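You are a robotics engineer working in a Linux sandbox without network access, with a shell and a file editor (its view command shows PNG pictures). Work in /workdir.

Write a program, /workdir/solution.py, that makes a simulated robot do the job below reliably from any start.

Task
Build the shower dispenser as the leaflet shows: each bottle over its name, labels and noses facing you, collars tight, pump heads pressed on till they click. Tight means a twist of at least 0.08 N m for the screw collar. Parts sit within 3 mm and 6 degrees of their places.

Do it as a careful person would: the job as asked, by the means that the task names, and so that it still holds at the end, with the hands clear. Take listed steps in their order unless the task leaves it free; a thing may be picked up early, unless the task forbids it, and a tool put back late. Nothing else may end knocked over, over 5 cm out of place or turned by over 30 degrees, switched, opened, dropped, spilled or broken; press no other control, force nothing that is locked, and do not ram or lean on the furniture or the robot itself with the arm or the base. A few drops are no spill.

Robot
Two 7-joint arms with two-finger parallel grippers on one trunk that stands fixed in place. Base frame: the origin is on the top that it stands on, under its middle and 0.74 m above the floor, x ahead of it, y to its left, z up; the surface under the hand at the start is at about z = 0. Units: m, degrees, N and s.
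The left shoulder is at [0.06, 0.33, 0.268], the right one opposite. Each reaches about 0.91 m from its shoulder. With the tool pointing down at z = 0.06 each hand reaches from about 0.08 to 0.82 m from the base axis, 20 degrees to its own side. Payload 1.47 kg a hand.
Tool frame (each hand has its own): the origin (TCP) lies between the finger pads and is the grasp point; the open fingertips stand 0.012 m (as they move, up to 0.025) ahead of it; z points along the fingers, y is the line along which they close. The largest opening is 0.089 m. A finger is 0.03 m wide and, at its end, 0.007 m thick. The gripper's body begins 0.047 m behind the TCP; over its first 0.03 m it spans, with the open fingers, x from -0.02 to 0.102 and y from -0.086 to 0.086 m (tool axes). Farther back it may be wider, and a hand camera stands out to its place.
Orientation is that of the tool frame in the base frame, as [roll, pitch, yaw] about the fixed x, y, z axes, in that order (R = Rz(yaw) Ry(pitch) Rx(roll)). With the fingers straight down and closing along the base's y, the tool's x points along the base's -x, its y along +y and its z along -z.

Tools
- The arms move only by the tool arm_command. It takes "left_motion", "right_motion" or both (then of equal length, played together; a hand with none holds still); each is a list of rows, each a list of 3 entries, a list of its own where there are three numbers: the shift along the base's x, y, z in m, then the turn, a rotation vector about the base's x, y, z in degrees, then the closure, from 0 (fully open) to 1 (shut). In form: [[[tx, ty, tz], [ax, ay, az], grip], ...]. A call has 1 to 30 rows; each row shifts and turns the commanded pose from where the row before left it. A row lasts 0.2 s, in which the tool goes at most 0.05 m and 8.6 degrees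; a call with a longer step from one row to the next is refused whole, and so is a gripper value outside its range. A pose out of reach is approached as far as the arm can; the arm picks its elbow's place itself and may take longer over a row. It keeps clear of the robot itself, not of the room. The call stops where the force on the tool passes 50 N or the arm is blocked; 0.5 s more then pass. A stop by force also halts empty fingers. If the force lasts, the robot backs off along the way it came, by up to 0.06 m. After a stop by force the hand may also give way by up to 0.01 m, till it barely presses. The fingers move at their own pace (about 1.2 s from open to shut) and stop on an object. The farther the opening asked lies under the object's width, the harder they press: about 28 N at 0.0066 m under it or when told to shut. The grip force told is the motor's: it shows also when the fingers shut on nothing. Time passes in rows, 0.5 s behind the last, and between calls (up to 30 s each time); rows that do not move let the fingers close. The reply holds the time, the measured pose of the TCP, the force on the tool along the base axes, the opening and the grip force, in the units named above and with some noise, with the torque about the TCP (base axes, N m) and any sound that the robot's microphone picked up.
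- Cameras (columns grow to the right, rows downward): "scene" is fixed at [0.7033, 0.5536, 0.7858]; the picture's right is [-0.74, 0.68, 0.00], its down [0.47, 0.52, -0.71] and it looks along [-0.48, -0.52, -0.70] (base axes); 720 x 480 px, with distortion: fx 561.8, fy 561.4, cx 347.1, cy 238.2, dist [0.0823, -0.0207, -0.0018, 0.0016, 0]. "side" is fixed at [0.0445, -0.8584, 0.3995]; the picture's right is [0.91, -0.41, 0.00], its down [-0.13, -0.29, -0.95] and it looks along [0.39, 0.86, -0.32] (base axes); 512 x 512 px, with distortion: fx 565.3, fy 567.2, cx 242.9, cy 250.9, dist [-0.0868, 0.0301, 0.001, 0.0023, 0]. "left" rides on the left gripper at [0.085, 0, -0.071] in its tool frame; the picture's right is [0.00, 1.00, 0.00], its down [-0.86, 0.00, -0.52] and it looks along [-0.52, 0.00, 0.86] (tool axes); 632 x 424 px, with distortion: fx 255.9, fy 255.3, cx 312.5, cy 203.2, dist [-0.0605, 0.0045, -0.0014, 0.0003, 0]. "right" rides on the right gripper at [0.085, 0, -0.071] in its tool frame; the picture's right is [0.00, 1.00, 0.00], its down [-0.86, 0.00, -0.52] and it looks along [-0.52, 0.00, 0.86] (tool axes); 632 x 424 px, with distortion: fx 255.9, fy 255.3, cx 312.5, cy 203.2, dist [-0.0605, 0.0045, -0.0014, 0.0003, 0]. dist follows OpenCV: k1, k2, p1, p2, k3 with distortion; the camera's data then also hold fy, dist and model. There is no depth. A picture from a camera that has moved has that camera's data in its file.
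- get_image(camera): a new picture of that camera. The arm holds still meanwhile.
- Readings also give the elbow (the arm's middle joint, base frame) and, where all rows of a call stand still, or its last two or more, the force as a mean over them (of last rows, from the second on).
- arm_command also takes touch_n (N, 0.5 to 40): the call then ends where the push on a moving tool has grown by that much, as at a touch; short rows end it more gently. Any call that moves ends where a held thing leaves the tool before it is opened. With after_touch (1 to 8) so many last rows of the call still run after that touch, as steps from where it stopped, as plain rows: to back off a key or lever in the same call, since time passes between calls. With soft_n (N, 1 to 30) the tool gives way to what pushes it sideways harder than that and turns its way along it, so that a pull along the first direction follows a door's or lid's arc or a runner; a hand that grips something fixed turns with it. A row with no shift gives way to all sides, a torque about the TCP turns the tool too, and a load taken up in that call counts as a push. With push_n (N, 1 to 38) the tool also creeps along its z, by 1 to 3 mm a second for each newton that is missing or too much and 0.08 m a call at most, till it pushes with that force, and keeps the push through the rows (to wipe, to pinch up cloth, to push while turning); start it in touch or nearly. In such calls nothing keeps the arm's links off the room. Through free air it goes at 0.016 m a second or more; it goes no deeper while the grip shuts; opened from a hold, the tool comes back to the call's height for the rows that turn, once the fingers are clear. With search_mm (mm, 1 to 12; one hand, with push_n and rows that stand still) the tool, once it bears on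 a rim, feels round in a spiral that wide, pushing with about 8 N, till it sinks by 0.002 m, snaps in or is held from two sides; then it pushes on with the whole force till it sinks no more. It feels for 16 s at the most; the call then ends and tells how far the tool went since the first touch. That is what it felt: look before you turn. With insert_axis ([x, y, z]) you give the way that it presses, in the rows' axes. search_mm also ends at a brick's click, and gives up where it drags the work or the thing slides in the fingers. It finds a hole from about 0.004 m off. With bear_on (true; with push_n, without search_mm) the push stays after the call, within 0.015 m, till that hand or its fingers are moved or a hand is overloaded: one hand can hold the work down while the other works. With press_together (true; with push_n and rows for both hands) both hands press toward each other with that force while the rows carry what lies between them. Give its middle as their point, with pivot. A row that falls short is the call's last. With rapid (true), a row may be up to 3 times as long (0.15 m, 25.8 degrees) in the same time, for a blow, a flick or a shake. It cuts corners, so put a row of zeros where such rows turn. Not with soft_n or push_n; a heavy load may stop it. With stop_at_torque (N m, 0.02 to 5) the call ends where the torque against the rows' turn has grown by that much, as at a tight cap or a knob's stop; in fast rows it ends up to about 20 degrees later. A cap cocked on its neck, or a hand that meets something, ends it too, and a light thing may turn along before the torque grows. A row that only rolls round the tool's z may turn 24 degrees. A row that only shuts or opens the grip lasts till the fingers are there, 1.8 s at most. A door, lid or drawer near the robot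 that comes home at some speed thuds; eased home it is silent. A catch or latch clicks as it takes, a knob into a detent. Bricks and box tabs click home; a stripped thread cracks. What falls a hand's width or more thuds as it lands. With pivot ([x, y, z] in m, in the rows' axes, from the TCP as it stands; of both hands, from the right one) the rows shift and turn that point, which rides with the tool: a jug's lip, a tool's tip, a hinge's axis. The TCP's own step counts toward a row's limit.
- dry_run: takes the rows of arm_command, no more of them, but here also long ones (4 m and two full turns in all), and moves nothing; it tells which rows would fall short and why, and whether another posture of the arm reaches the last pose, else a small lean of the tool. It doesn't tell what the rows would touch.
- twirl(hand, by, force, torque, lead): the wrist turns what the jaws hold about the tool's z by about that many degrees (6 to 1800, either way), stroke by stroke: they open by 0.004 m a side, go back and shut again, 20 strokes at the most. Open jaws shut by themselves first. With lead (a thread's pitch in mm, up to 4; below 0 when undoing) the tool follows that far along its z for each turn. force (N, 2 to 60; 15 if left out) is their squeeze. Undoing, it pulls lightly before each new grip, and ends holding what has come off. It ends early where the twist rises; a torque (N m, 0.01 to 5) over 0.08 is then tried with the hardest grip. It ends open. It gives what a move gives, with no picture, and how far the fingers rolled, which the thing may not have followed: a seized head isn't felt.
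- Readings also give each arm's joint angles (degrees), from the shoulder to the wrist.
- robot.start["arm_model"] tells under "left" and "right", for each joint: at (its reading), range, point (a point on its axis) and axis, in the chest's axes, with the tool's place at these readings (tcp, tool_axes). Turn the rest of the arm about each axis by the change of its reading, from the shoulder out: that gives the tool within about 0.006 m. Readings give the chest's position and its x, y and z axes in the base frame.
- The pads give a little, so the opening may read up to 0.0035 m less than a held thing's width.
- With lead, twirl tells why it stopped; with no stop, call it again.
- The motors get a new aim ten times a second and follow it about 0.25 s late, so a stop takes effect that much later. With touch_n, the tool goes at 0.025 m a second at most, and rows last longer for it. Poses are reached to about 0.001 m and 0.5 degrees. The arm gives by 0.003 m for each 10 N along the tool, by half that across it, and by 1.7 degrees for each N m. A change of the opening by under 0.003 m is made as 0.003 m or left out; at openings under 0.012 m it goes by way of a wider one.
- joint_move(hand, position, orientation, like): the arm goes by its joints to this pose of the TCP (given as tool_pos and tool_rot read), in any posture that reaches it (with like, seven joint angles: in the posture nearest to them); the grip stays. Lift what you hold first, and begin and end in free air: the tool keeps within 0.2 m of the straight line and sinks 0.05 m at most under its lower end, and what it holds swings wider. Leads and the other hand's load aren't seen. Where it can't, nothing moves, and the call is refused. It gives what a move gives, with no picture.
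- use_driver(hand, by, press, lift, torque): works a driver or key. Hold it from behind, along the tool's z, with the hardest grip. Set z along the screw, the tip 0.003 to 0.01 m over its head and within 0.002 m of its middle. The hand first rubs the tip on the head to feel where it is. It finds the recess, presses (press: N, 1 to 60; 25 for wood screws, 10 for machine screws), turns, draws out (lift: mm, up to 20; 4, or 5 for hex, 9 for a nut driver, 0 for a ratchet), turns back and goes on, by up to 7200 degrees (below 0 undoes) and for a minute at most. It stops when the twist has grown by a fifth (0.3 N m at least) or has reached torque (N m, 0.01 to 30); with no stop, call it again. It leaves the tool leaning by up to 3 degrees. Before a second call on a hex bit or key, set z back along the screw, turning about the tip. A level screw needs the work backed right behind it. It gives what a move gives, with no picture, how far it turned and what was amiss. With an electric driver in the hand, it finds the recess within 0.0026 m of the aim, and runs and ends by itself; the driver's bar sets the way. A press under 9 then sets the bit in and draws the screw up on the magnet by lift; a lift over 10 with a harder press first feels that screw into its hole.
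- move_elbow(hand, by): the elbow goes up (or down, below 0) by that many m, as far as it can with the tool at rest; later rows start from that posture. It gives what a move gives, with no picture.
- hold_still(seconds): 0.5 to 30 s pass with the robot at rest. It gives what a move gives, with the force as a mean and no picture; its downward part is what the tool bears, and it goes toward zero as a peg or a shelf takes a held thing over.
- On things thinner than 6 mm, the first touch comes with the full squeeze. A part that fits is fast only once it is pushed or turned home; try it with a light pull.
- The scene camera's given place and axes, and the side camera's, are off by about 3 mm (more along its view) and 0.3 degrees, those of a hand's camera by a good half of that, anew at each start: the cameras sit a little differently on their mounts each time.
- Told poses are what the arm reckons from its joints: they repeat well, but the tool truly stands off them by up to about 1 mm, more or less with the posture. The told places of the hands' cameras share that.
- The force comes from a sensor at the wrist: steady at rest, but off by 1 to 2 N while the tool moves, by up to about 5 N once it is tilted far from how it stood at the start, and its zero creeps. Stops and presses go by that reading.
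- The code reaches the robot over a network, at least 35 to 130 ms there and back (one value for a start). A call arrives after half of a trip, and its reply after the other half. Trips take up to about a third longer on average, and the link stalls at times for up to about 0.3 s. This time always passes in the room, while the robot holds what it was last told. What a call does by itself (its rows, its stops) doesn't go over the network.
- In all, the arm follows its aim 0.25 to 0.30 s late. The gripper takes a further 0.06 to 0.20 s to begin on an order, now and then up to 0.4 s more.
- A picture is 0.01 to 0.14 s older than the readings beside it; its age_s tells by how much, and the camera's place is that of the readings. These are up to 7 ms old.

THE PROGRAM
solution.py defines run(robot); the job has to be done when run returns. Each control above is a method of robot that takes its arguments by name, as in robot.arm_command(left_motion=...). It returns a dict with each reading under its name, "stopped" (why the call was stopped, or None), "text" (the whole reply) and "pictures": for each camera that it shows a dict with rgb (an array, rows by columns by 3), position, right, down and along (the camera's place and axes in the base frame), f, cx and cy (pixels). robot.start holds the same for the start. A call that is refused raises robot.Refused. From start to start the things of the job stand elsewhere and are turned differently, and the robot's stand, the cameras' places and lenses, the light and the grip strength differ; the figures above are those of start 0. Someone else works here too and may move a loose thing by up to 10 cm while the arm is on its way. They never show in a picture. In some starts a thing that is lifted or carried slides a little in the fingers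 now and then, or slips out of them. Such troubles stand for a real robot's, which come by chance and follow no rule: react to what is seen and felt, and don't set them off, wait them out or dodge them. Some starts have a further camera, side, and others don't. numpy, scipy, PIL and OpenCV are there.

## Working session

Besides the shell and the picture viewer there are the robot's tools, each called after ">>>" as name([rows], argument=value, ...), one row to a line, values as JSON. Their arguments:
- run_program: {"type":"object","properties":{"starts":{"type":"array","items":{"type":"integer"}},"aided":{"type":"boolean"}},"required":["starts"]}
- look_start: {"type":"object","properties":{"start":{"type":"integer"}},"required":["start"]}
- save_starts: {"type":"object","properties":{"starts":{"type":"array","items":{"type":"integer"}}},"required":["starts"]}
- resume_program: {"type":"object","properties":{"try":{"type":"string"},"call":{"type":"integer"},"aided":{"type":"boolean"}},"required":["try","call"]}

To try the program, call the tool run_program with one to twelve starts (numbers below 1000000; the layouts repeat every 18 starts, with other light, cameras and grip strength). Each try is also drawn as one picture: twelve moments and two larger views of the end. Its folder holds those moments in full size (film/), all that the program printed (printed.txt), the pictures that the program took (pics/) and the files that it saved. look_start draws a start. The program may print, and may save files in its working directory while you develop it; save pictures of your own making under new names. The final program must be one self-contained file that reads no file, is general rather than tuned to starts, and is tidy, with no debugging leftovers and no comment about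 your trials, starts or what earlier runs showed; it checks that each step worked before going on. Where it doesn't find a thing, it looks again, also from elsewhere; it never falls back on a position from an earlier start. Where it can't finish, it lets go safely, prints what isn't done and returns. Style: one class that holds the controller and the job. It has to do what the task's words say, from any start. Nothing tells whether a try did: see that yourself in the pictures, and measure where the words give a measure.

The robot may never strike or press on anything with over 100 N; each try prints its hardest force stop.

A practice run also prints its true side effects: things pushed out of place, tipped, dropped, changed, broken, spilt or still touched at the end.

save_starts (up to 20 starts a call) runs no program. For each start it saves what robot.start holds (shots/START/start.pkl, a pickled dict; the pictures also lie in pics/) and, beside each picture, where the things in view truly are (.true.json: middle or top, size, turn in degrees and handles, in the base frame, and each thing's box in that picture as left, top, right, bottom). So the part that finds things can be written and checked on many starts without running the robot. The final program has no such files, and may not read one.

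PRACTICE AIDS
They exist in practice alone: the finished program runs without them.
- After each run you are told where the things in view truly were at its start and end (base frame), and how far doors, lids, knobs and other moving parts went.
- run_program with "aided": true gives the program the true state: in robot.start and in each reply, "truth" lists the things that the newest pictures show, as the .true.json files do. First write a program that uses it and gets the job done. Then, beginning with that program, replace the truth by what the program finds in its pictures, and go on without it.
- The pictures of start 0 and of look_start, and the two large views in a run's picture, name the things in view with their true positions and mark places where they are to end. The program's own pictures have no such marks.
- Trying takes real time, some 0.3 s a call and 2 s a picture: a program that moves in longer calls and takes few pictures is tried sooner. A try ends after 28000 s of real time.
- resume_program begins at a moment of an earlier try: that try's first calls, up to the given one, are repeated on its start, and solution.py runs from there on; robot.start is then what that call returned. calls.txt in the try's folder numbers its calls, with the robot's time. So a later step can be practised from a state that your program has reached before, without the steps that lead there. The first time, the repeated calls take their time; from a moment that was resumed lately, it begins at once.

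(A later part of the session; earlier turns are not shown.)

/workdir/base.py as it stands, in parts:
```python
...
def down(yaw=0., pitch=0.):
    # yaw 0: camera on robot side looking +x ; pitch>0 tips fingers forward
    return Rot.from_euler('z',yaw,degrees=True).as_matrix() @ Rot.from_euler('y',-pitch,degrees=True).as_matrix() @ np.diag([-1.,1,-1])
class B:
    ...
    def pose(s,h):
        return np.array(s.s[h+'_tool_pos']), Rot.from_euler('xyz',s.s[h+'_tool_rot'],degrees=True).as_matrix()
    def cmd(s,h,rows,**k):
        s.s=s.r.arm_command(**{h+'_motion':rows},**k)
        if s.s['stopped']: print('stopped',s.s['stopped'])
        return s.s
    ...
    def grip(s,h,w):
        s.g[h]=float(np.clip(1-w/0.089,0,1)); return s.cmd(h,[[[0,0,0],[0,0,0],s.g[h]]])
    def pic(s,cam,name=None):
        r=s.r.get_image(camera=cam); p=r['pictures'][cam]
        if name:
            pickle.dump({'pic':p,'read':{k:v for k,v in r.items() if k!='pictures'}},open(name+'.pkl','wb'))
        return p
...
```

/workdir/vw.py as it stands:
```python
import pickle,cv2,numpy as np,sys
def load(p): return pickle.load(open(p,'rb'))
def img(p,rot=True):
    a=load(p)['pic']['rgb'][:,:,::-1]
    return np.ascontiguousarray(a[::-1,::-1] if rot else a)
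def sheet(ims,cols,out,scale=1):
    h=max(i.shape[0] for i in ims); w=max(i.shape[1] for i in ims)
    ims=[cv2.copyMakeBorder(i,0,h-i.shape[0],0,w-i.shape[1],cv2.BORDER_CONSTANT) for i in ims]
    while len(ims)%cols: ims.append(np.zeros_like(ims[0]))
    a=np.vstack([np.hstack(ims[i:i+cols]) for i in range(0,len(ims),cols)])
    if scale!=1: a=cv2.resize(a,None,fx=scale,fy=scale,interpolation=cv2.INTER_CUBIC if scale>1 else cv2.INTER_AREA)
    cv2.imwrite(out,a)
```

View /workdir/v/a.png

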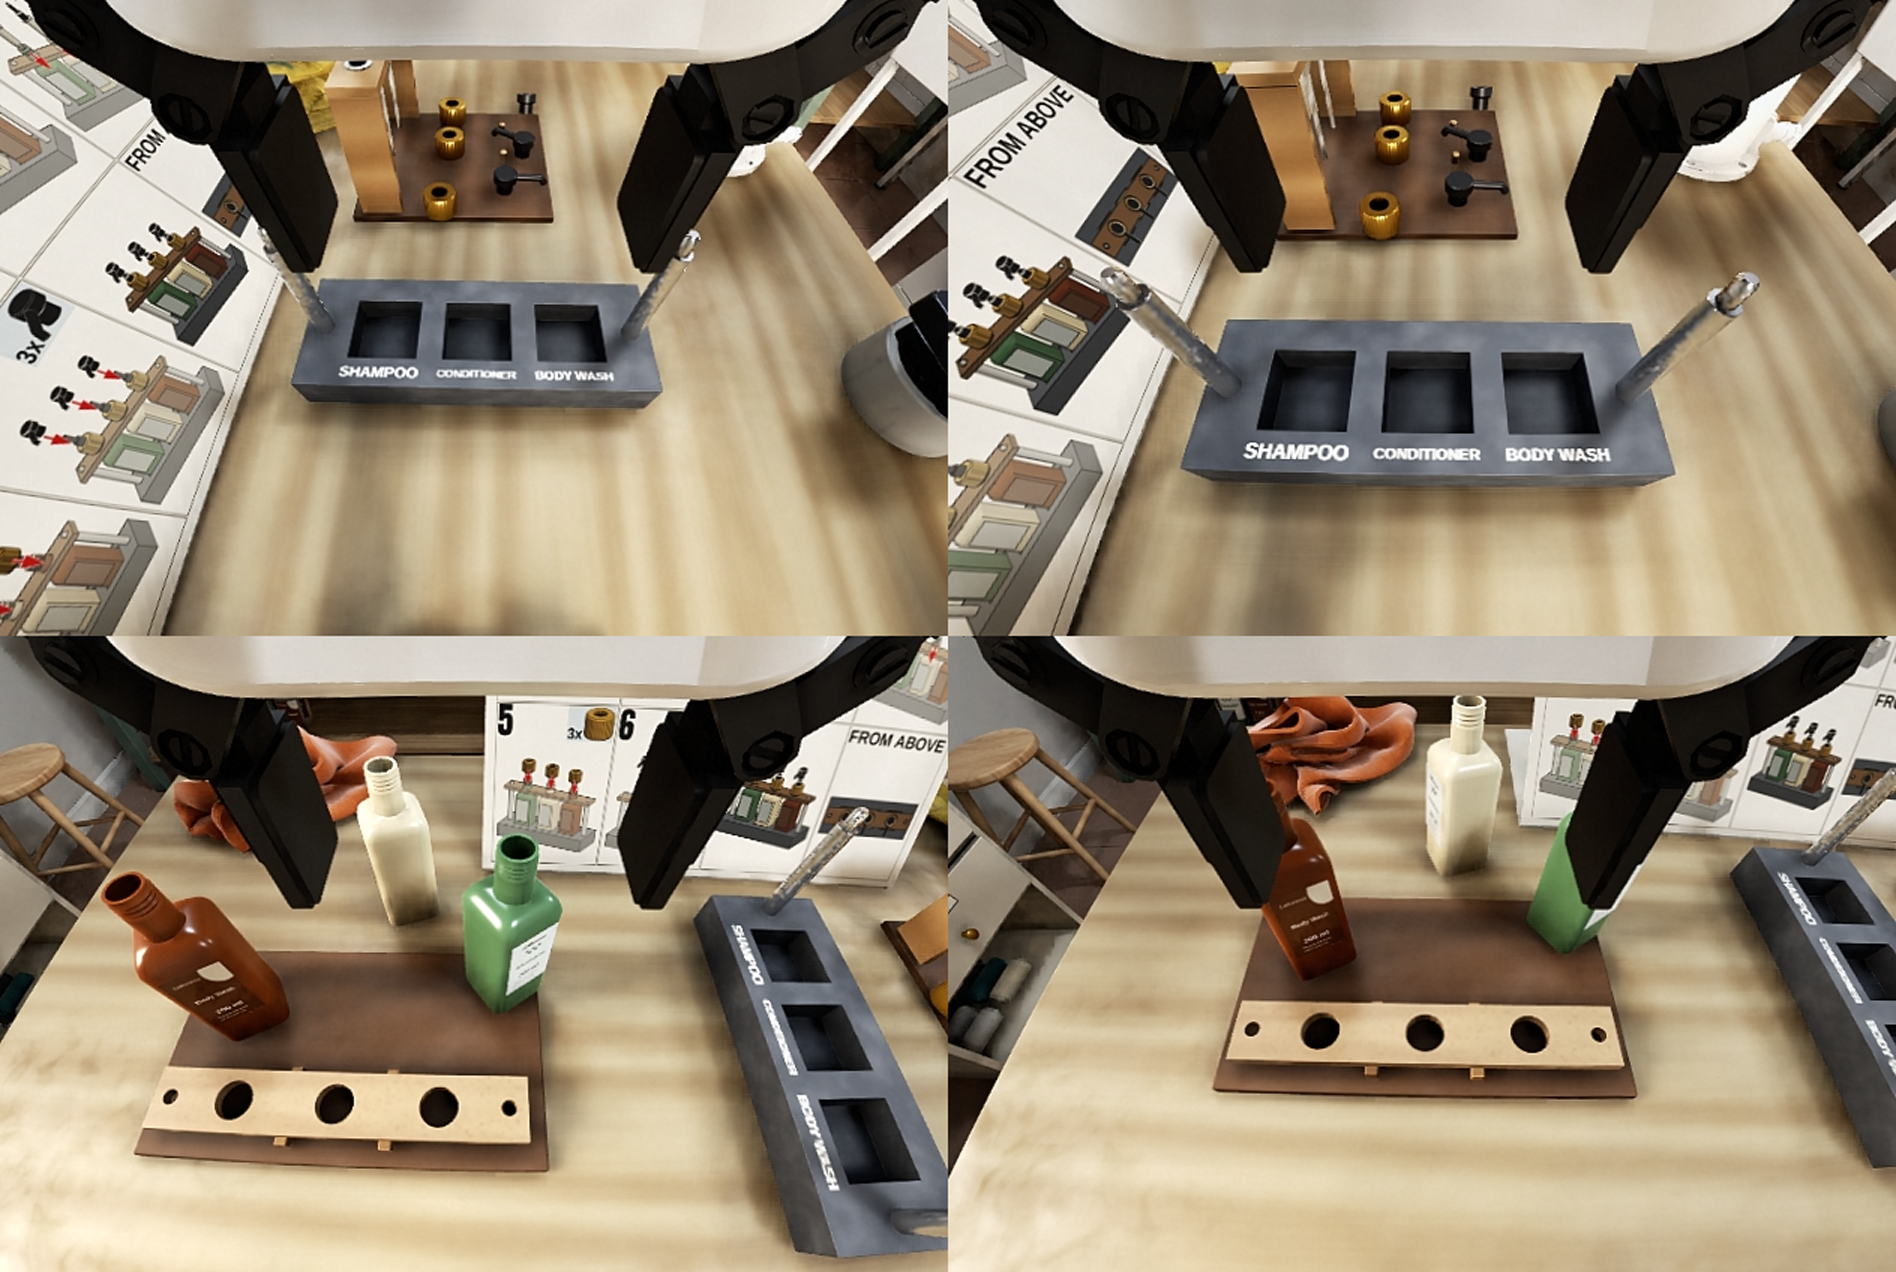

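View /workdir/v/b.png

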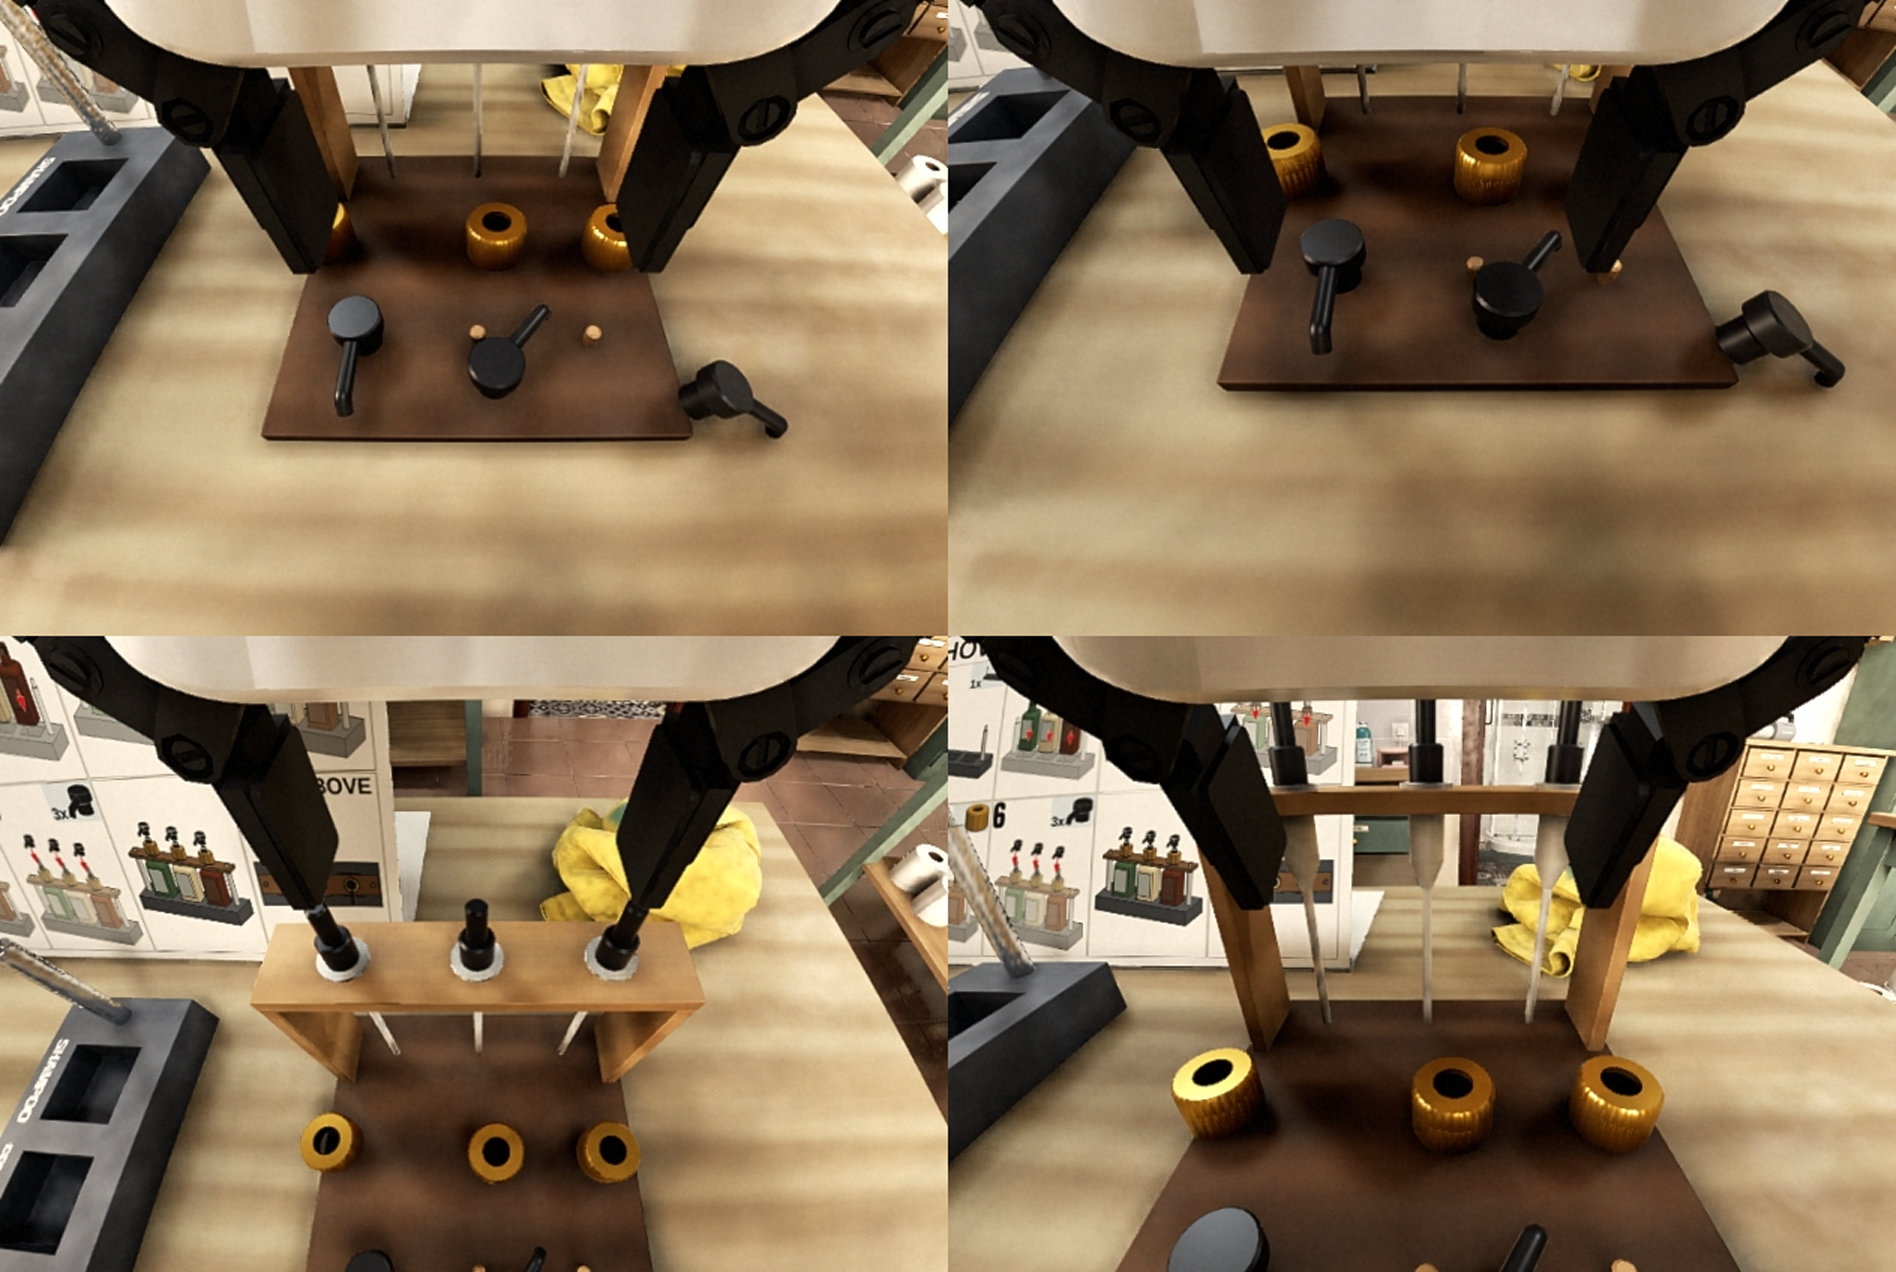

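```bash
cd /workdir
cat > geo.py <<'E'
import numpy as np, cv2
def cam(p):
    R=np.array([p['right'],p['down'],p['along']],float); U,_,V=np.linalg.svd(R); R=U@V
    K=np.array([[p['f'],0,p['cx']],[0,p.get('fy',p['f']),p['cy']],[0,0,1.]])
    return R,np.array(p['position'],float),K,np.array(p.get('dist',[0]*5),float)
def proj(p,X):
    R,c,K,d=cam(p); X=np.asarray(X,float); q=(X-c)@R.T
    x=q[...,0]/q[...,2]; y=q[...,1]/q[...,2]; r=x*x+y*y; k=1+d[0]*r+d[1]*r*r+d[4]*r**3
    xd=x*k+2*d[2]*x*y+d[3]*(r+2*x*x); yd=y*k+d[2]*(r+2*y*y)+2*d[3]*x*y
    return np.stack([K[0,0]*xd+K[0,2],K[1,1]*yd+K[1,2]],-1)
def ray(p,uv):
    R,c,K,d=cam(p); n=cv2.undistortPointsIter(np.array(uv,float).reshape(-1,1,2),K,d,None,None,(3,50,1e-9)).reshape(-1,2)
    v=np.c_[n,np.ones(len(n))]@R; return c,v/np.linalg.norm(v,axis=1,keepdims=True)
def plane(p,o,a,b,ra,rb,res=0.00025):
    A,Bq=np.meshgrid(np.arange(ra[0],ra[1],res),np.arange(rb[0],rb[1],res))
    X=np.array(o)+A[...,None]*np.array(a)+Bq[...,None]*np.array(b)
    uv=proj(p,X).astype(np.float32)
    return cv2.remap(np.ascontiguousarray(p['rgb'][:,:,::-1]),uv[...,0],uv[...,1],cv2.INTER_CUBIC)
def grid(im,ra,rb,res=0.00025,step=0.01):
    im=im.copy()
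    for v in np.arange(np.ceil(ra[0]/step),ra[1]/step):
        x=int(round((v*step-ra[0])/res)); im[::4,min(x,im.shape[1]-1)]=(0,0,255); cv2.putText(im,f'{v*step*1000:.0f}',(x+1,10),0,0.35,(0,255,255))
    for v in np.arange(np.ceil(rb[0]/step),rb[1]/step):
        y=int(round((v*step-rb[0])/res)); im[min(y,im.shape[0]-1),::4]=(0,0,255); cv2.putText(im,f'{v*step*1000:.0f}',(1,y-1),0,0.35,(0,255,255))
    return im
def tri(ps,uvs):
    A=np.zeros((3,3)); b=np.zeros(3)
    for p,uv in zip(ps,uvs):
        c,v=ray(p,[uv]); M=np.eye(3)-np.outer(v[0],v[0]); A+=M; b+=M@c
    return np.linalg.solve(A,b)
E
python3 -c "
from vw import *; from geo import *
d='runs/003_start0/'
P={k:load(d+k+'.pkl')['pic'] for k in ['l5','l6','l7','l8','r0','r1','r2','r3']}
def u(x,y,ox,oy): return (631-((x-ox+.5)/1.5-.5),423-((y-oy+.5)/1.5-.5))
# holder corners
print(tri([P['l5'],P['l6'],P['l7']],[u(291,385,0,0),u(1181,468,948,0),u(708,897,0,636)]))
print(tri([P['l5'],P['l6']],[u(662,392,0,0),u(1675,474,948,0)]))
a=np.radians(179); ex=np.array([np.cos(a),np.sin(a),0]); ey=np.array([-np.sin(a),np.cos(a),0])
ra=(-.135,.135); rb=(-.055,.055)
ims=[grid(plane(P[k],[.345,-.038,.032],ex,-ey,ra,rb),ra,rb) for k in ('l5','l6')]
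a=np.radians(-91); ex=np.array([np.cos(a),np.sin(a),0]); ey=np.array([-np.sin(a),np.cos(a),0])
rb=(-.03,.03)
ims+=[grid(plane(P[k],[.305,.29,.024],ex,-ey,ra,rb),ra,rb) for k in ('l8',)]
cv2.imwrite('v/a.png',np.vstack(ims))
"
```

```text
[0.47153964 0.00650528 0.03079684]
[0.22031084 0.01160315 0.03313163]
```

View /workdir/v/a.png

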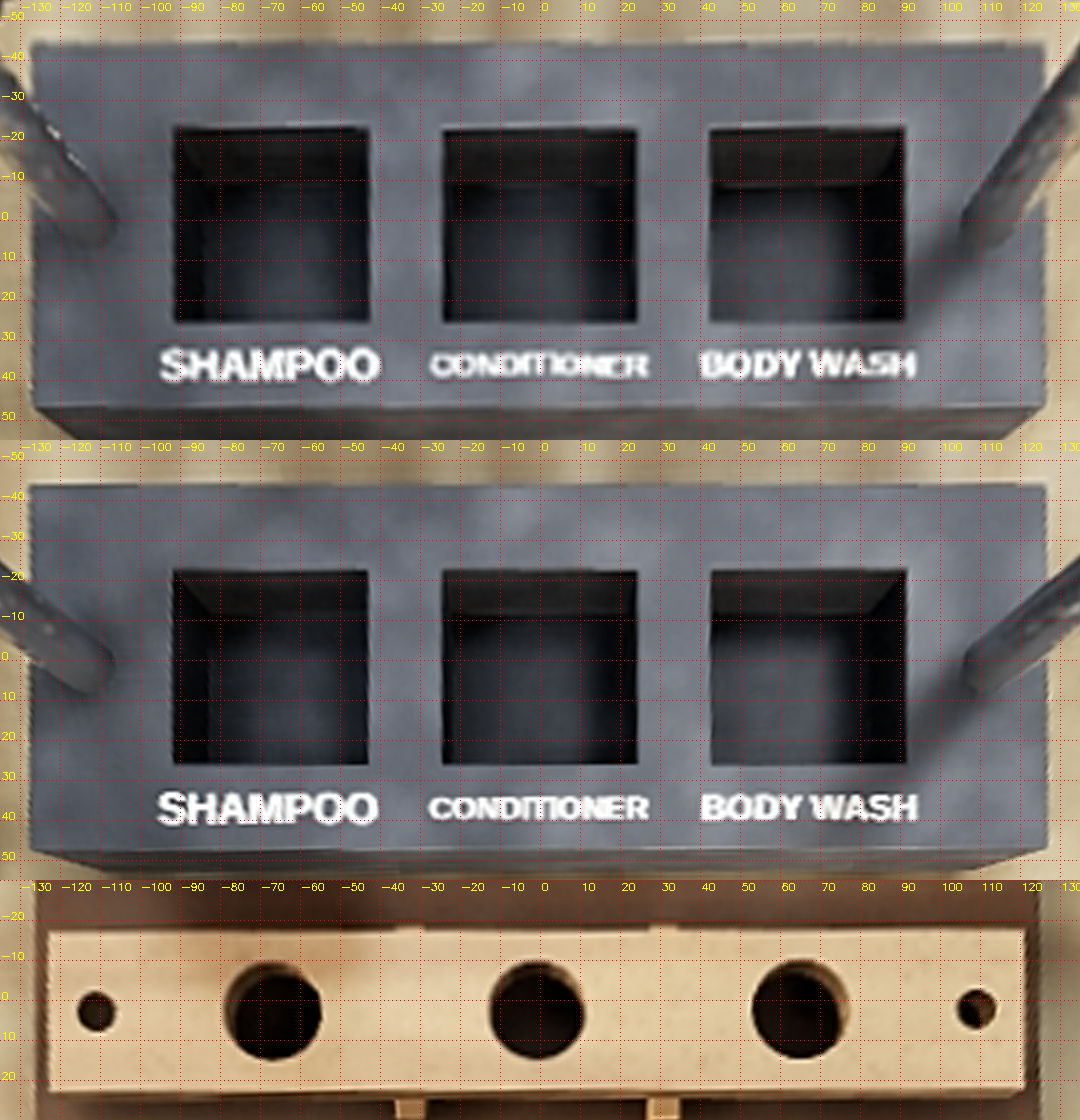

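```bash
cd /workdir; cat >> base.py <<'E'
    def az(s,h,p):
        return np.degrees(np.arctan2(p[1]-(0.33 if h=='left' else -0.33),p[0]-0.06))
    def yaw(s,h):
        p,R=s.pose(h); return np.degrees(np.arctan2(-R[1,0],-R[0,0]))
    def go(s,h,p,yaw=None,g=None,step=0.04,**k):
        # vertical tool, turning the way the wrist allows
        p0,R0=s.pose(h); y0=s.yaw(h); p=np.array(p,float)
        if yaw is None: yaw=y0
        a0=s.az(h,p0); a1=s.az(h,p)
        j7=s.s[h+'_joint angles'][6]
        sg=1 if h=='left' else -1
        psi0=(y0-a0)%360; ref=(180+sg*j7)
        psi0+=360*round((ref-psi0)/360)
        turn=((yaw-a1)%360+a1)-(psi0+a0)
        if g is not None: s.g[h]=g
        n=int(max(1,np.ceil(np.linalg.norm(p-p0)/step),np.ceil(abs(turn)/(22 if np.linalg.norm(p-p0)<1e-3 else 8))))
        rows=[];Rp=R0
        res=Rot.from_matrix(down(y0)@R0.T).as_rotvec()
        for i in range(1,n+1):
            Ri=Rot.from_euler('z',turn*i/n,degrees=True).as_matrix()@Rot.from_rotvec(res*i/n).as_matrix()@R0
            rows.append([list((p-p0)/n),list(Rot.from_matrix(Ri@Rp.T).as_rotvec(degrees=True)),s.g[h]]); Rp=Ri
        for i in range(0,n,30): s.cmd(h,rows[i:i+30],**k)
        return s.s
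    def rel(s,h,d,n=1,**k):
        return s.cmd(h,[[list(np.array(d,float)/n),[0,0,0],s.g[h]]]*n,**k)
    def say(s,h,tag=''):
        r=s.s; print(tag,r['time'],r[h+'_tool_pos'],r[h+'_tool_rot'],'F',r[h+'_force'],'T',r[h+'_ft_torque'],'o',r[h+'_opening'],r[h+'_grasp_force'],[round(j) for j in r[h+'_joint angles']],[l for l in r['text'].split('\n') if not l.startswith(('left_','right_','chest','time','left joints','right joints'))])
    def tru(s,name,cam='scene'):
        r=s.r.get_image(camera=cam)
        T=r['truth']; T=T['things'] if isinstance(T,dict) else T
        return [t for t in T if name in t['name']]
def frame(c,yaw):
    R=Rot.from_euler('z',yaw,degrees=True).as_matrix(); c=np.array([c[0],c[1],0.])
    return lambda x,y,z: c+R@np.array([x,y,z])
E
cat base.py > solution.py; cat >> solution.py <<'E'
def run(robot):
    b=B(robot)
    t=b.tru('holder')[0]; H=frame(t['centre'],t['yaw'])
    b.go('left',[0.3,0.35,0.33],60)
    h='right'
    b.go(h,H(.033,0,.2),t['yaw']+90,g=0.6); b.say(h)
    b.go(h,H(.033,0,.08),t['yaw']+90); b.pic(h,'h0'); b.pic('side','h0s')
    b.go(h,H(.033,0,.036),t['yaw']+90,step=0.01,touch_n=5); b.say(h); b.pic('side','h1s')
    b.grip(h,0); b.say(h,'grip'); b.pic(h,'h1')
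    b.rel(h,[0,0,0.02],4); b.s=robot.hold_still(seconds=1); b.say(h,'lift'); print(b.tru('holder'))
    G=frame([0.35,-0.01],-90)
    b.go(h,G(.033,0,.056),0,step=0.01); b.say(h);print(b.tru('holder'))
    b.rel(h,[0,0,-0.03],10,touch_n=12); b.say(h,'down')
    b.grip(h,0.036); b.rel(h,[0,0,0.15],4); print(b.tru('holder'))
    print(robot.dry_run(right_motion=[[[0,0,0.1],[0,0,170],0]]))
E
```

```text
(no output)
```

>>> run_program(starts=[0], aided=true)

```text
start 0: the program ran to its end; ended at 24 s after 20 calls; force stops 0; side effects: none; picture: runs/004_start0/film.png
truly, at the start (base frame, m): slate holder middle [0.345, -0.038, 0.068], turned 179.0 degrees; square green bottle middle [0.402, 0.181, 0.076], turned -54.0 degrees; square cream bottle middle [0.487, 0.262, 0.068], turned -161.0 degrees; square brown bottle middle [0.378, 0.37, 0.076], turned -62.0 degrees; locking bar middle [0.305, 0.29, 0.02], turned -91.0 degrees; dip-tube pump middle [0.44, -0.225, 0.088], turned -90.0 degrees; dip-tube pump middle [0.44, -0.28, 0.088], turned -90.0 degrees; dip-tube pump middle [0.44, -0.335, 0.088], turned -90.0 degrees; screw collar middle [0.382, -0.194, 0.019], turned -151.0 degrees; pump head middle [0.302, -0.225, 0.019], turned -90.0 degrees; screw collar middle [0.377, -0.29, 0.019], turned 87.0 degrees; pump head middle [0.308, -0.298, 0.019], turned 53.0 degrees; screw collar middle [0.377, -0.355, 0.019], turned 168.0 degrees; pump head middle [0.281, -0.397, 0.011], turned -17.0 degrees; dispenser leaflet middle [0.618, -0.016, 0.133], turned -92.0 degrees; pump board middle [0.37, -0.28, 0.065], turned -90.0 degrees
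truly, at the end (base frame, m): slate holder middle [0.35, -0.01, 0.068], turned -90.0 degrees; square green bottle middle [0.402, 0.181, 0.076], turned -54.0 degrees; square cream bottle middle [0.487, 0.262, 0.068], turned -161.0 degrees; square brown bottle middle [0.378, 0.37, 0.076], turned -62.0 degrees; locking bar middle [0.305, 0.29, 0.02], turned -91.0 degrees; dip-tube pump middle [0.44, -0.225, 0.088], turned -90.0 degrees; dip-tube pump middle [0.44, -0.28, 0.088], turned -90.0 degrees; dip-tube pump middle [0.44, -0.335, 0.088], turned -90.0 degrees; screw collar middle [0.382, -0.194, 0.019], turned -151.0 degrees; pump head middle [0.302, -0.225, 0.019], turned -90.0 degrees; screw collar middle [0.377, -0.29, 0.019], turned 87.0 degrees; pump head middle [0.308, -0.298, 0.019], turned 53.0 degrees; screw collar middle [0.377, -0.355, 0.019], turned 168.0 degrees; pump head middle [0.281, -0.397, 0.011], turned -17.0 degrees; dispenser leaflet middle [0.618, -0.016, 0.133], turned -92.0 degrees; pump board middle [0.37, -0.28, 0.065], turned -90.0 degrees
ort': 'row 1 (row 1: joint 1, 7 at its end (1 is at the shoulder); short by 0.04 m and 69.0 degrees; another posture of the arm reaches the last pose)', 'truth': [{'name': 'slate holder', 'centre': [0.35, -0.01, 0.068], 'size': [0.25, 0.09, 0.135], 'yaw': -90.0, 'tilt': 0, 'foot_top_z': [0.0, 0.135]}, {'name': 'square green bottle', 'centre': [0.402, 0.181, 0.076], 'size': [0.046, 0.046, 0.135], 'yaw': -54.0, 'tilt': 0, 'foot_top_z': [0.008, 0.143]}, {'name': 'square cream bottle', 'centre': [0.487, 0.262, 0.068], 'size': [0.046, 0.046, 0.135], 'yaw': -161.0, 'tilt': 0, 'foot_top_z': [0.0, 0.135]}, {'name': 'square brown bottle', 'centre': [0.378, 0.37, 0.076], 'size': [0.046, 0.046, 0.135], 'yaw': -62.0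, 'tilt': 0, 'foot_top_z': [0.008, 0.143]}, {'name': 'locking bar', 'centre': [0.305, 0.29, 0.02], 'size': [0.244, 0.04, 0.008], 'yaw': -91.0, 'tilt': 0, 'foot_top_z': [0.016, 0.024]}, {'name': 'dip-tube pump', 'centre': [0.44, -0.225, 0.088], 'size': [0.022, 0.022, 0.152], 'yaw': -90.0, 'tilt': 0, 'foot_top_z': [0.012, 0.164]}, {'name': 'dip-tube pump', 'centre': [0.44, -0.28, 0.088], 'size': [0.022, 0.022, 0.152], 'yaw': -90.0, 'tilt': 0, 'foot_top_z': [0.012, 0.164]}, {'name': 'dip-tube pump', 'centre': [0.44, -0.335, 0.088], 'size': [0.022, 0.022, 0.152], 'yaw': -90.0, 'tilt': 0, 'foot_top_z': [0.012, 0.164]}, {'name': 'screw collar', 'centre': [0.382, -0.194, 0.019], 'size': [0.032, 0.032, 0.023], 'yaw': -151.0, 'tilt': 0, 'foot_top_z': [0.008, 0.031]}, {'name': 'pump head', 'centre': [0.302, -0.225, 0.019], 'size': [0.024, 0.055, 0.022], 'yaw': -90.0, 'tilt': 0, 'foot_top_z': [0.008, 0.03]}, {'name': 'screw collar', 'centre': [0.377, -0.29, 0.019], 'size': [0.032, 0.032, 0.023], 'yaw': 87.0, 'tilt': 0, 'foot_top_z': [0.008, 0.031]}, {'name': 'pump head', 'centre': [0.308, -0.298, 0.019], 'size': [0.024, 0.055, 0.022], 'yaw': 53.0, 'tilt': 0, 'foot_top_z': [0.008, 0.03]}, {'name': 'screw collar', 'centre': [0.377, -0.355, 0.019], 'size': [0.032, 0.032, 0.023], 'yaw': 168.0, 'tilt': 0, 'foot_top_z': [0.008, 0.031]}, {'name': 'pump head', 'centre': [0.281, -0.397, 0.011], 'size': [0.024, 0.055, 0.022], 'yaw': -17.0, 'tilt': 23, 'foot_top_z': [-0.011, 0.033]}, {'name': 'dispenser leaflet', 'centre': [0.618, -0.016, 0.133], 'size': [0.42, 0.193, 0.265], 'yaw': -92.0, 'tilt': 0, 'foot_top_z': [0.0, 0.265]}, {'name': 'pump board', 'centre': [0.37, -0.28, 0.065], 'size': [0.19, 0.2, 0.13], 'yaw': -90.0, 'tilt': 0, 'foot_top_z': [0.0, 0.13]}], 'pictures': {}}
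```

```bash
cd /workdir; cut -c1-330 runs/004_start0/printed.txt; python3 -c "
from vw import *
d='runs/004_start0/'
sheet([img(d+'h0.pkl'),img(d+'h1.pkl'),img(d+'h1s.pkl',0)[60:484]],3,'v/a.png',1)"
```

```text
 6.1 [0.312, -0.0369, 0.2] [179.9, 0.1, 89.0] F [0.1, -0.3, 0.2] T [0.04, 0.02, 0.01] o 0.036 0.1 [50, -14, 0, 136, 0, 58, -39] []
stopped stopped in row 5 (right hand): the force on the tool changed by as much as was asked; the commanded pose now lies on the row's line, as far along as the tool got
 10.4 [0.312, -0.0379, 0.0386] [-179.8, -0.2, 89.1] F [-0.2, 0.1, 0.2] T [-0.02, -0.06, 0.01] o 0.036 0.1 [49, 6, 0, 146, 0, 27, -40] ["stopped in row 5 (right hand): the force on the tool changed by as much as was asked; the commanded pose now lies on the row's line, as far along as the tool got"]
grip 11.9 [0.312, -0.0378, 0.0391] [-179.8, -0.2, 89.1] F [-0.3, 0.2, 1.0] T [0.12, -0.25, -0.01] o 0.018 27.9 [49, 6, 0, 146, 0, 28, -40] []
lift 15.0 [0.3104, -0.0385, 0.0577] [-179.6, -0.2, 89.0] F [-0.2, -0.1, -16.7] T [0.02, 0.52, 0.01] o 0.0183 27.8 [48, 3, 1, 146, 1, 31, -40] []
[{'name': 'slate holder', 'centre': [0.344, -0.039, 0.085], 'size': [0.25, 0.09, 0.135], 'yaw': 179.0, 'tilt': 1, 'foot_top_z': [0.014, 0.156]}]
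 18.2 [0.351, -0.0439, 0.0567] [179.9, 0.3, 179.4] F [-0.2, -0.2, -16.5] T [-0.52, -0.03, 0.0] o 0.0183 27.4 [41, 6, 4, 142, -1, 32, -134] []
[{'name': 'slate holder', 'centre': [0.35, -0.01, 0.084], 'size': [0.25, 0.09, 0.135], 'yaw': -90.0, 'tilt': 1, 'foot_top_z': [0.014, 0.154]}]
stopped stopped in row 9 (right hand): the force on the tool changed by as much as was asked; the commanded pose now lies on the row's line, as far along as the tool got
down 20.6 [0.3506, -0.0438, 0.0397] [179.1, 0.0, 179.9] F [-0.2, -0.5, -15.1] T [-0.34, -0.08, 0.0] o 0.0183 28.3 [40, 9, 4, 142, 0, 28, -136] ["stopped in row 9 (right hand): the force on the tool changed by as much as was asked; the commanded pose now lies on the row's line, as far along as the tool got"]
[{'name': 'slate holder', 'centre': [0.35, -0.01, 0.068], 'size': [0.25, 0.09, 0.135], 'yaw': -90.0, 'tilt': 0, 'foot_top_z': [0.0, 0.135]}]
{'stopped': None, 'text': 'right hand would fall short: row 1 (row 1: joint 1, 7 at its end (1 is at the shoulder); short by 0.04 m and 69.0 degrees; another posture of the arm reaches the last pose)', 'right hand would fall short': 'row 1 (row 1: joint 1, 7 at its end (1 is at the shoulder); short by 0.04 m and 69.0 degrees; an
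```

View /workdir/v/a.png

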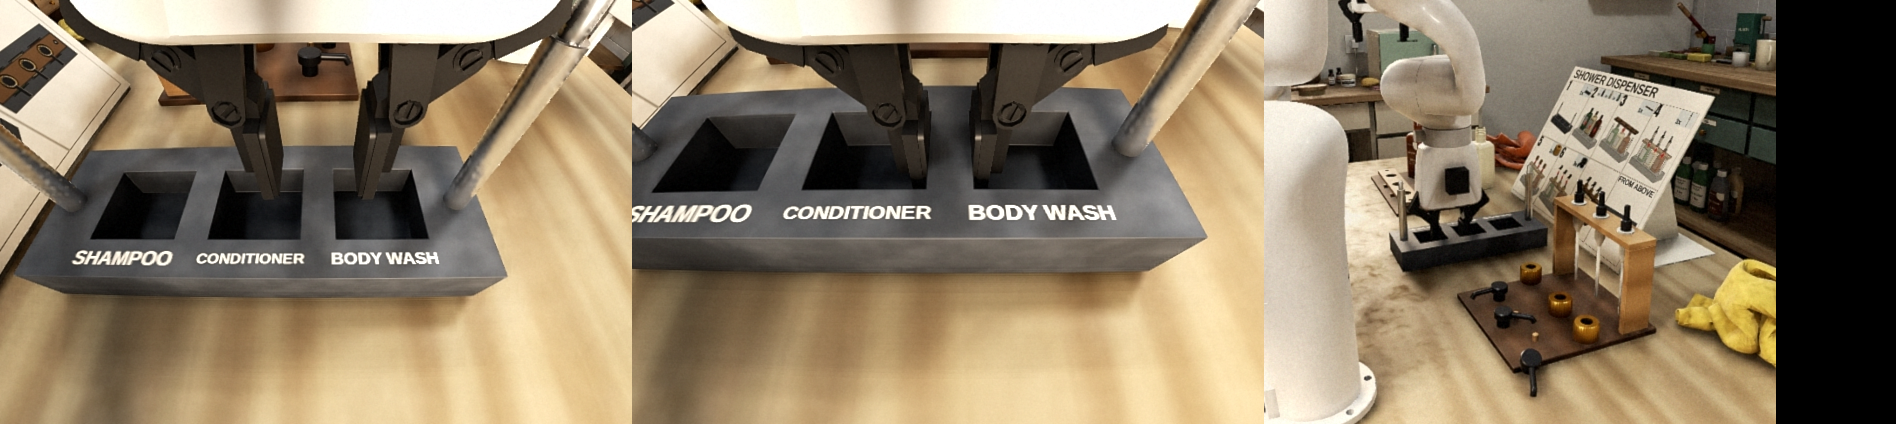

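```bash
cd /workdir
cat base.py > solution.py; cat >> solution.py <<'E'
def run(robot):
    b=B(robot)
    t=b.tru('holder')[0]; H=frame(t['centre'],t['yaw'])
    b.go('left',[0.3,0.35,0.33],60)
    h='right'
    b.go(h,H(.033,0,.2),t['yaw']+90,g=0.6)
    b.go(h,H(.033,0,.044),t['yaw']+90)
    b.grip(h,0); b.say(h,'grip')
    for k in range(1,4):
        y=179+91*k/3
        G=frame([0.345,-0.038+0.01*k],y)
        b.go(h,G(.033,0,.044),y+90,step=0.005); b.say(h);print(b.tru('holder'))
    b.grip(h,0.036); b.rel(h,[0,0,0.15],4); t=b.tru('holder')[0]; print(t); H=frame(t['centre'],t['yaw']); hy=t['yaw']
    b.go(h,[0.3,-0.35,0.3],-60)
    h='left'
    for name,x in (('green',-.066),('cream',0),('brown',.066)):
        t=b.tru(name)[0]; c=np.array(t['centre']); z0=t['foot_top_z'][0]
        opts=[(abs((t['yaw']+d-b.az(h,c))%360-180),d) for d in (0,180)]; d=min(opts)[1]
        y=t['yaw']+d
        b.go(h,[c[0],c[1],0.26],y,g=0.15); 
        b.go(h,[c[0],c[1],z0+0.17],y); b.pic(h,name+'0')
        b.go(h,[c[0],c[1],z0+0.10],y,step=0.02); b.grip(h,0); b.say(h,name); b.pic(h,name+'1')
        b.go(h,[c[0],c[1],0.27],y); b.s=robot.hold_still(seconds=0.5); b.say(h,'held'); b.pic(h,name+'2')
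        b.go(h,H(x,0,0.27),hy+d); b.go(h,H(x,0,0.145),hy+d); b.pic(h,name+'3'); b.say(h,'above')
        b.rel(h,[0,0,-0.04],10,touch_n=4); b.say(h,'down'); b.pic(h,name+'4')
        b.grip(h,0.07); b.rel(h,[0,0,0.14],4); print(b.tru(name))
    t=b.tru('bar')[0]; Bf=frame(t['centre'],t['yaw'])
    y=t['yaw']+180
    b.go(h,Bf(0,0,0.25),y,g=0.25); b.go(h,Bf(0,0,0.10),y); b.pic(h,'bar0');b.go(h,Bf(0,0,0.036),y,step=0.02); b.grip(h,0); b.say(h,'bar'); b.pic(h,'bar1')
    b.go(h,Bf(0,0,0.22),y); b.s=robot.hold_still(seconds=0.5); b.say(h,'held'); b.pic(h,'bar2')
    b.go(h,H(0,0,0.22),hy+180); b.go(h,H(0,0,0.18),hy+180); b.pic(h,'bar3')
    b.rel(h,[0,0,-0.05],25,touch_n=4); b.say(h,'down'); b.pic(h,'bar4'); print(b.tru('bar'))
    b.grip(h,0.06); b.rel(h,[0,0,0.05],2); b.pic(h,'bar5'); print(b.tru('bar'))
    b.go(h,[0.3,0.35,0.3],60)
E
```

```text
(no output)
```

>>> run_program(starts=[0], aided=true)

```text
start 0: the program ran to its end; ended at 112 s after 90 calls; force stops 0; side effects: none; picture: runs/005_start0/film.png
truly, at the start (base frame, m): slate holder middle [0.345, -0.038, 0.068], turned 179.0 degrees; square green bottle middle [0.402, 0.181, 0.076], turned -54.0 degrees; square cream bottle middle [0.487, 0.262, 0.068], turned -161.0 degrees; square brown bottle middle [0.378, 0.37, 0.076], turned -62.0 degrees; locking bar middle [0.305, 0.29, 0.02], turned -91.0 degrees; dip-tube pump middle [0.44, -0.225, 0.088], turned -90.0 degrees; dip-tube pump middle [0.44, -0.28, 0.088], turned -90.0 degrees; dip-tube pump middle [0.44, -0.335, 0.088], turned -90.0 degrees; screw collar middle [0.382, -0.194, 0.019], turned -151.0 degrees; pump head middle [0.302, -0.225, 0.019], turned -90.0 degrees; screw collar middle [0.377, -0.29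, 0.019], turned 87.0 degrees; pump head middle [0.308, -0.298, 0.019], turned 53.0 degrees; screw collar middle [0.377, -0.355, 0.019], turned 168.0 degrees; pump head middle [0.281, -0.397, 0.011], turned -17.0 degrees; dispenser leaflet middle [0.618, -0.016, 0.133], turned -92.0 degrees; pump board middle [0.37, -0.28, 0.065], turned -90.0 degrees
truly, at the end (base frame, m): slate holder middle [0.356, -0.007, 0.068], turned -104.0 degrees; square green bottle middle [0.372, 0.057, 0.082], turned -104.0 degrees; square cream bottle middle [0.356, -0.006, 0.082], turned -104.0 degrees; square brown bottle middle [0.34, -0.072, 0.082], turned -104.0 degrees; locking bar middle [0.356, -0.008, 0.125], turned -104.0 degrees; dip-tube pump middle [0.44, -0.225, 0.088], turned -90.0 degrees; dip-tube pump middle [0.44, -0.28, 0.088], turned -90.0 degrees; dip-tube pump middle [0.44, -0.335, 0.088], turned -90.0 degrees; screw collar middle [0.382, -0.194, 0.019], turned -151.0 degrees; pump head middle [0.302, -0.225, 0.019], turned -90.0 degrees; screw collar middle [0.377, -0.29, 0.019], turned 87.0 degrees; pump head middle [0.308, -0.298, 0.019], turned 53.0 degrees; screw collar middle [0.377, -0.355, 0.019], turned 168.0 degrees; pump head middle [0.281, -0.397, 0.011], turned -17.0 degrees; pump board middle [0.37, -0.28, 0.065], turned -90.0 degrees; bottle board middle [0.35, 0.289, 0.008], turned -91.0 degrees
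, 0.0] o 0.0459 27.3 [-3, 9, 52, 131, -10, 44, 133] ["stopped in row 10 (left hand): the force on the tool changed by as much as was asked; the commanded pose now lies on the row's line, as far along as the tool got"]
[{'name': 'square cream bottle', 'centre': [0.356, -0.006, 0.082], 'size': [0.046, 0.046, 0.135], 'yaw': -104.0, 'tilt': 0, 'foot_top_z': [0.014, 0.149]}]
brown 72.2 [0.3777, 0.3699, 0.109] [-179.8, 0.0, -62.1] F [0.3, 0.0, 0.0] T [0.02, 0.04, 0.02] o 0.0459 27.2 [9, -19, -17, 157, -8, 41, -63] []
held 75.0 [0.3786, 0.3691, 0.2697] [179.8, 0.2, -61.6] F [0.2, -0.1, -0.8] T [0.02, 0.03, 0.0] o 0.0459 27.1 [9, -32, -13, 138, -7, 73, -62] []
above 80.3 [0.3405, -0.0714, 0.1455] [180.0, -0.2, -104.1] F [0.1, -0.5, -0.5] T [0.08, 0.01, 0.01] o 0.0459 26.8 [36, 10, 20, 120, -4, 51, -46] []
stopped stopped in row 8 (left hand): the force on the tool changed by as much as was asked; the commanded pose now lies on the row's line, as far along as the tool got
down 82.7 [0.3401, -0.0719, 0.12] [180.0, 0.1, -104.0] F [0.1, -0.2, 0.5] T [0.02, 0.05, 0.01] o 0.0459 26.7 [36, 12, 20, 121, -6, 47, -45] ["stopped in row 8 (left hand): the force on the tool changed by as much as was asked; the commanded pose now lies on the row's line, as far along as the tool got"]
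[{'name': 'square brown bottle', 'centre': [0.34, -0.072, 0.082], 'size': [0.046, 0.046, 0.135], 'yaw': -104.0, 'tilt': 0, 'foot_top_z': [0.014, 0.149]}]
bar 94.2 [0.3048, 0.2896, 0.0354] [-179.9, -0.1, -90.8] F [0.3, -0.3, 0.1] T [0.07, 0.02, 0.01] o 0.0399 28.3 [18, -18, -12, 174, -8, 24, -76] []
held 97.1 [0.3046, 0.2903, 0.2196] [179.9, -0.2, -91.2] F [0.2, -0.1, -0.7] T [0.03, 0.03, 0.01] o 0.0399 28.0 [19, -47, -8, 156, -6, 71, -76] []
stopped stopped in row 23 (left hand): the force on the tool changed by as much as was asked; the commanded pose now lies on the row's line, as far along as the tool got
down 107.0 [0.356, -0.0083, 0.1401] [-179.8, -0.1, -103.9] F [0.4, 0.0, -0.3] T [0.03, 0.06, 0.02] o 0.0399 27.9 [34, 3, 15, 129, -1, 48, -54] ["stopped in row 23 (left hand): the force on the tool changed by as much as was asked; the commanded pose now lies on the row's line, as far along as the tool got"]
[{'name': 'locking bar', 'centre': [0.356, -0.008, 0.125], 'size': [0.244, 0.04, 0.008], 'yaw': -104.0, 'tilt': 0, 'foot_top_z': [0.121, 0.129]}]
[{'name': 'locking bar', 'centre': [0.356, -0.008, 0.125], 'size': [0.244, 0.04, 0.008], 'yaw': -104.0, 'tilt': 0, 'foot_top_z': [0.121, 0.129]}]
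```

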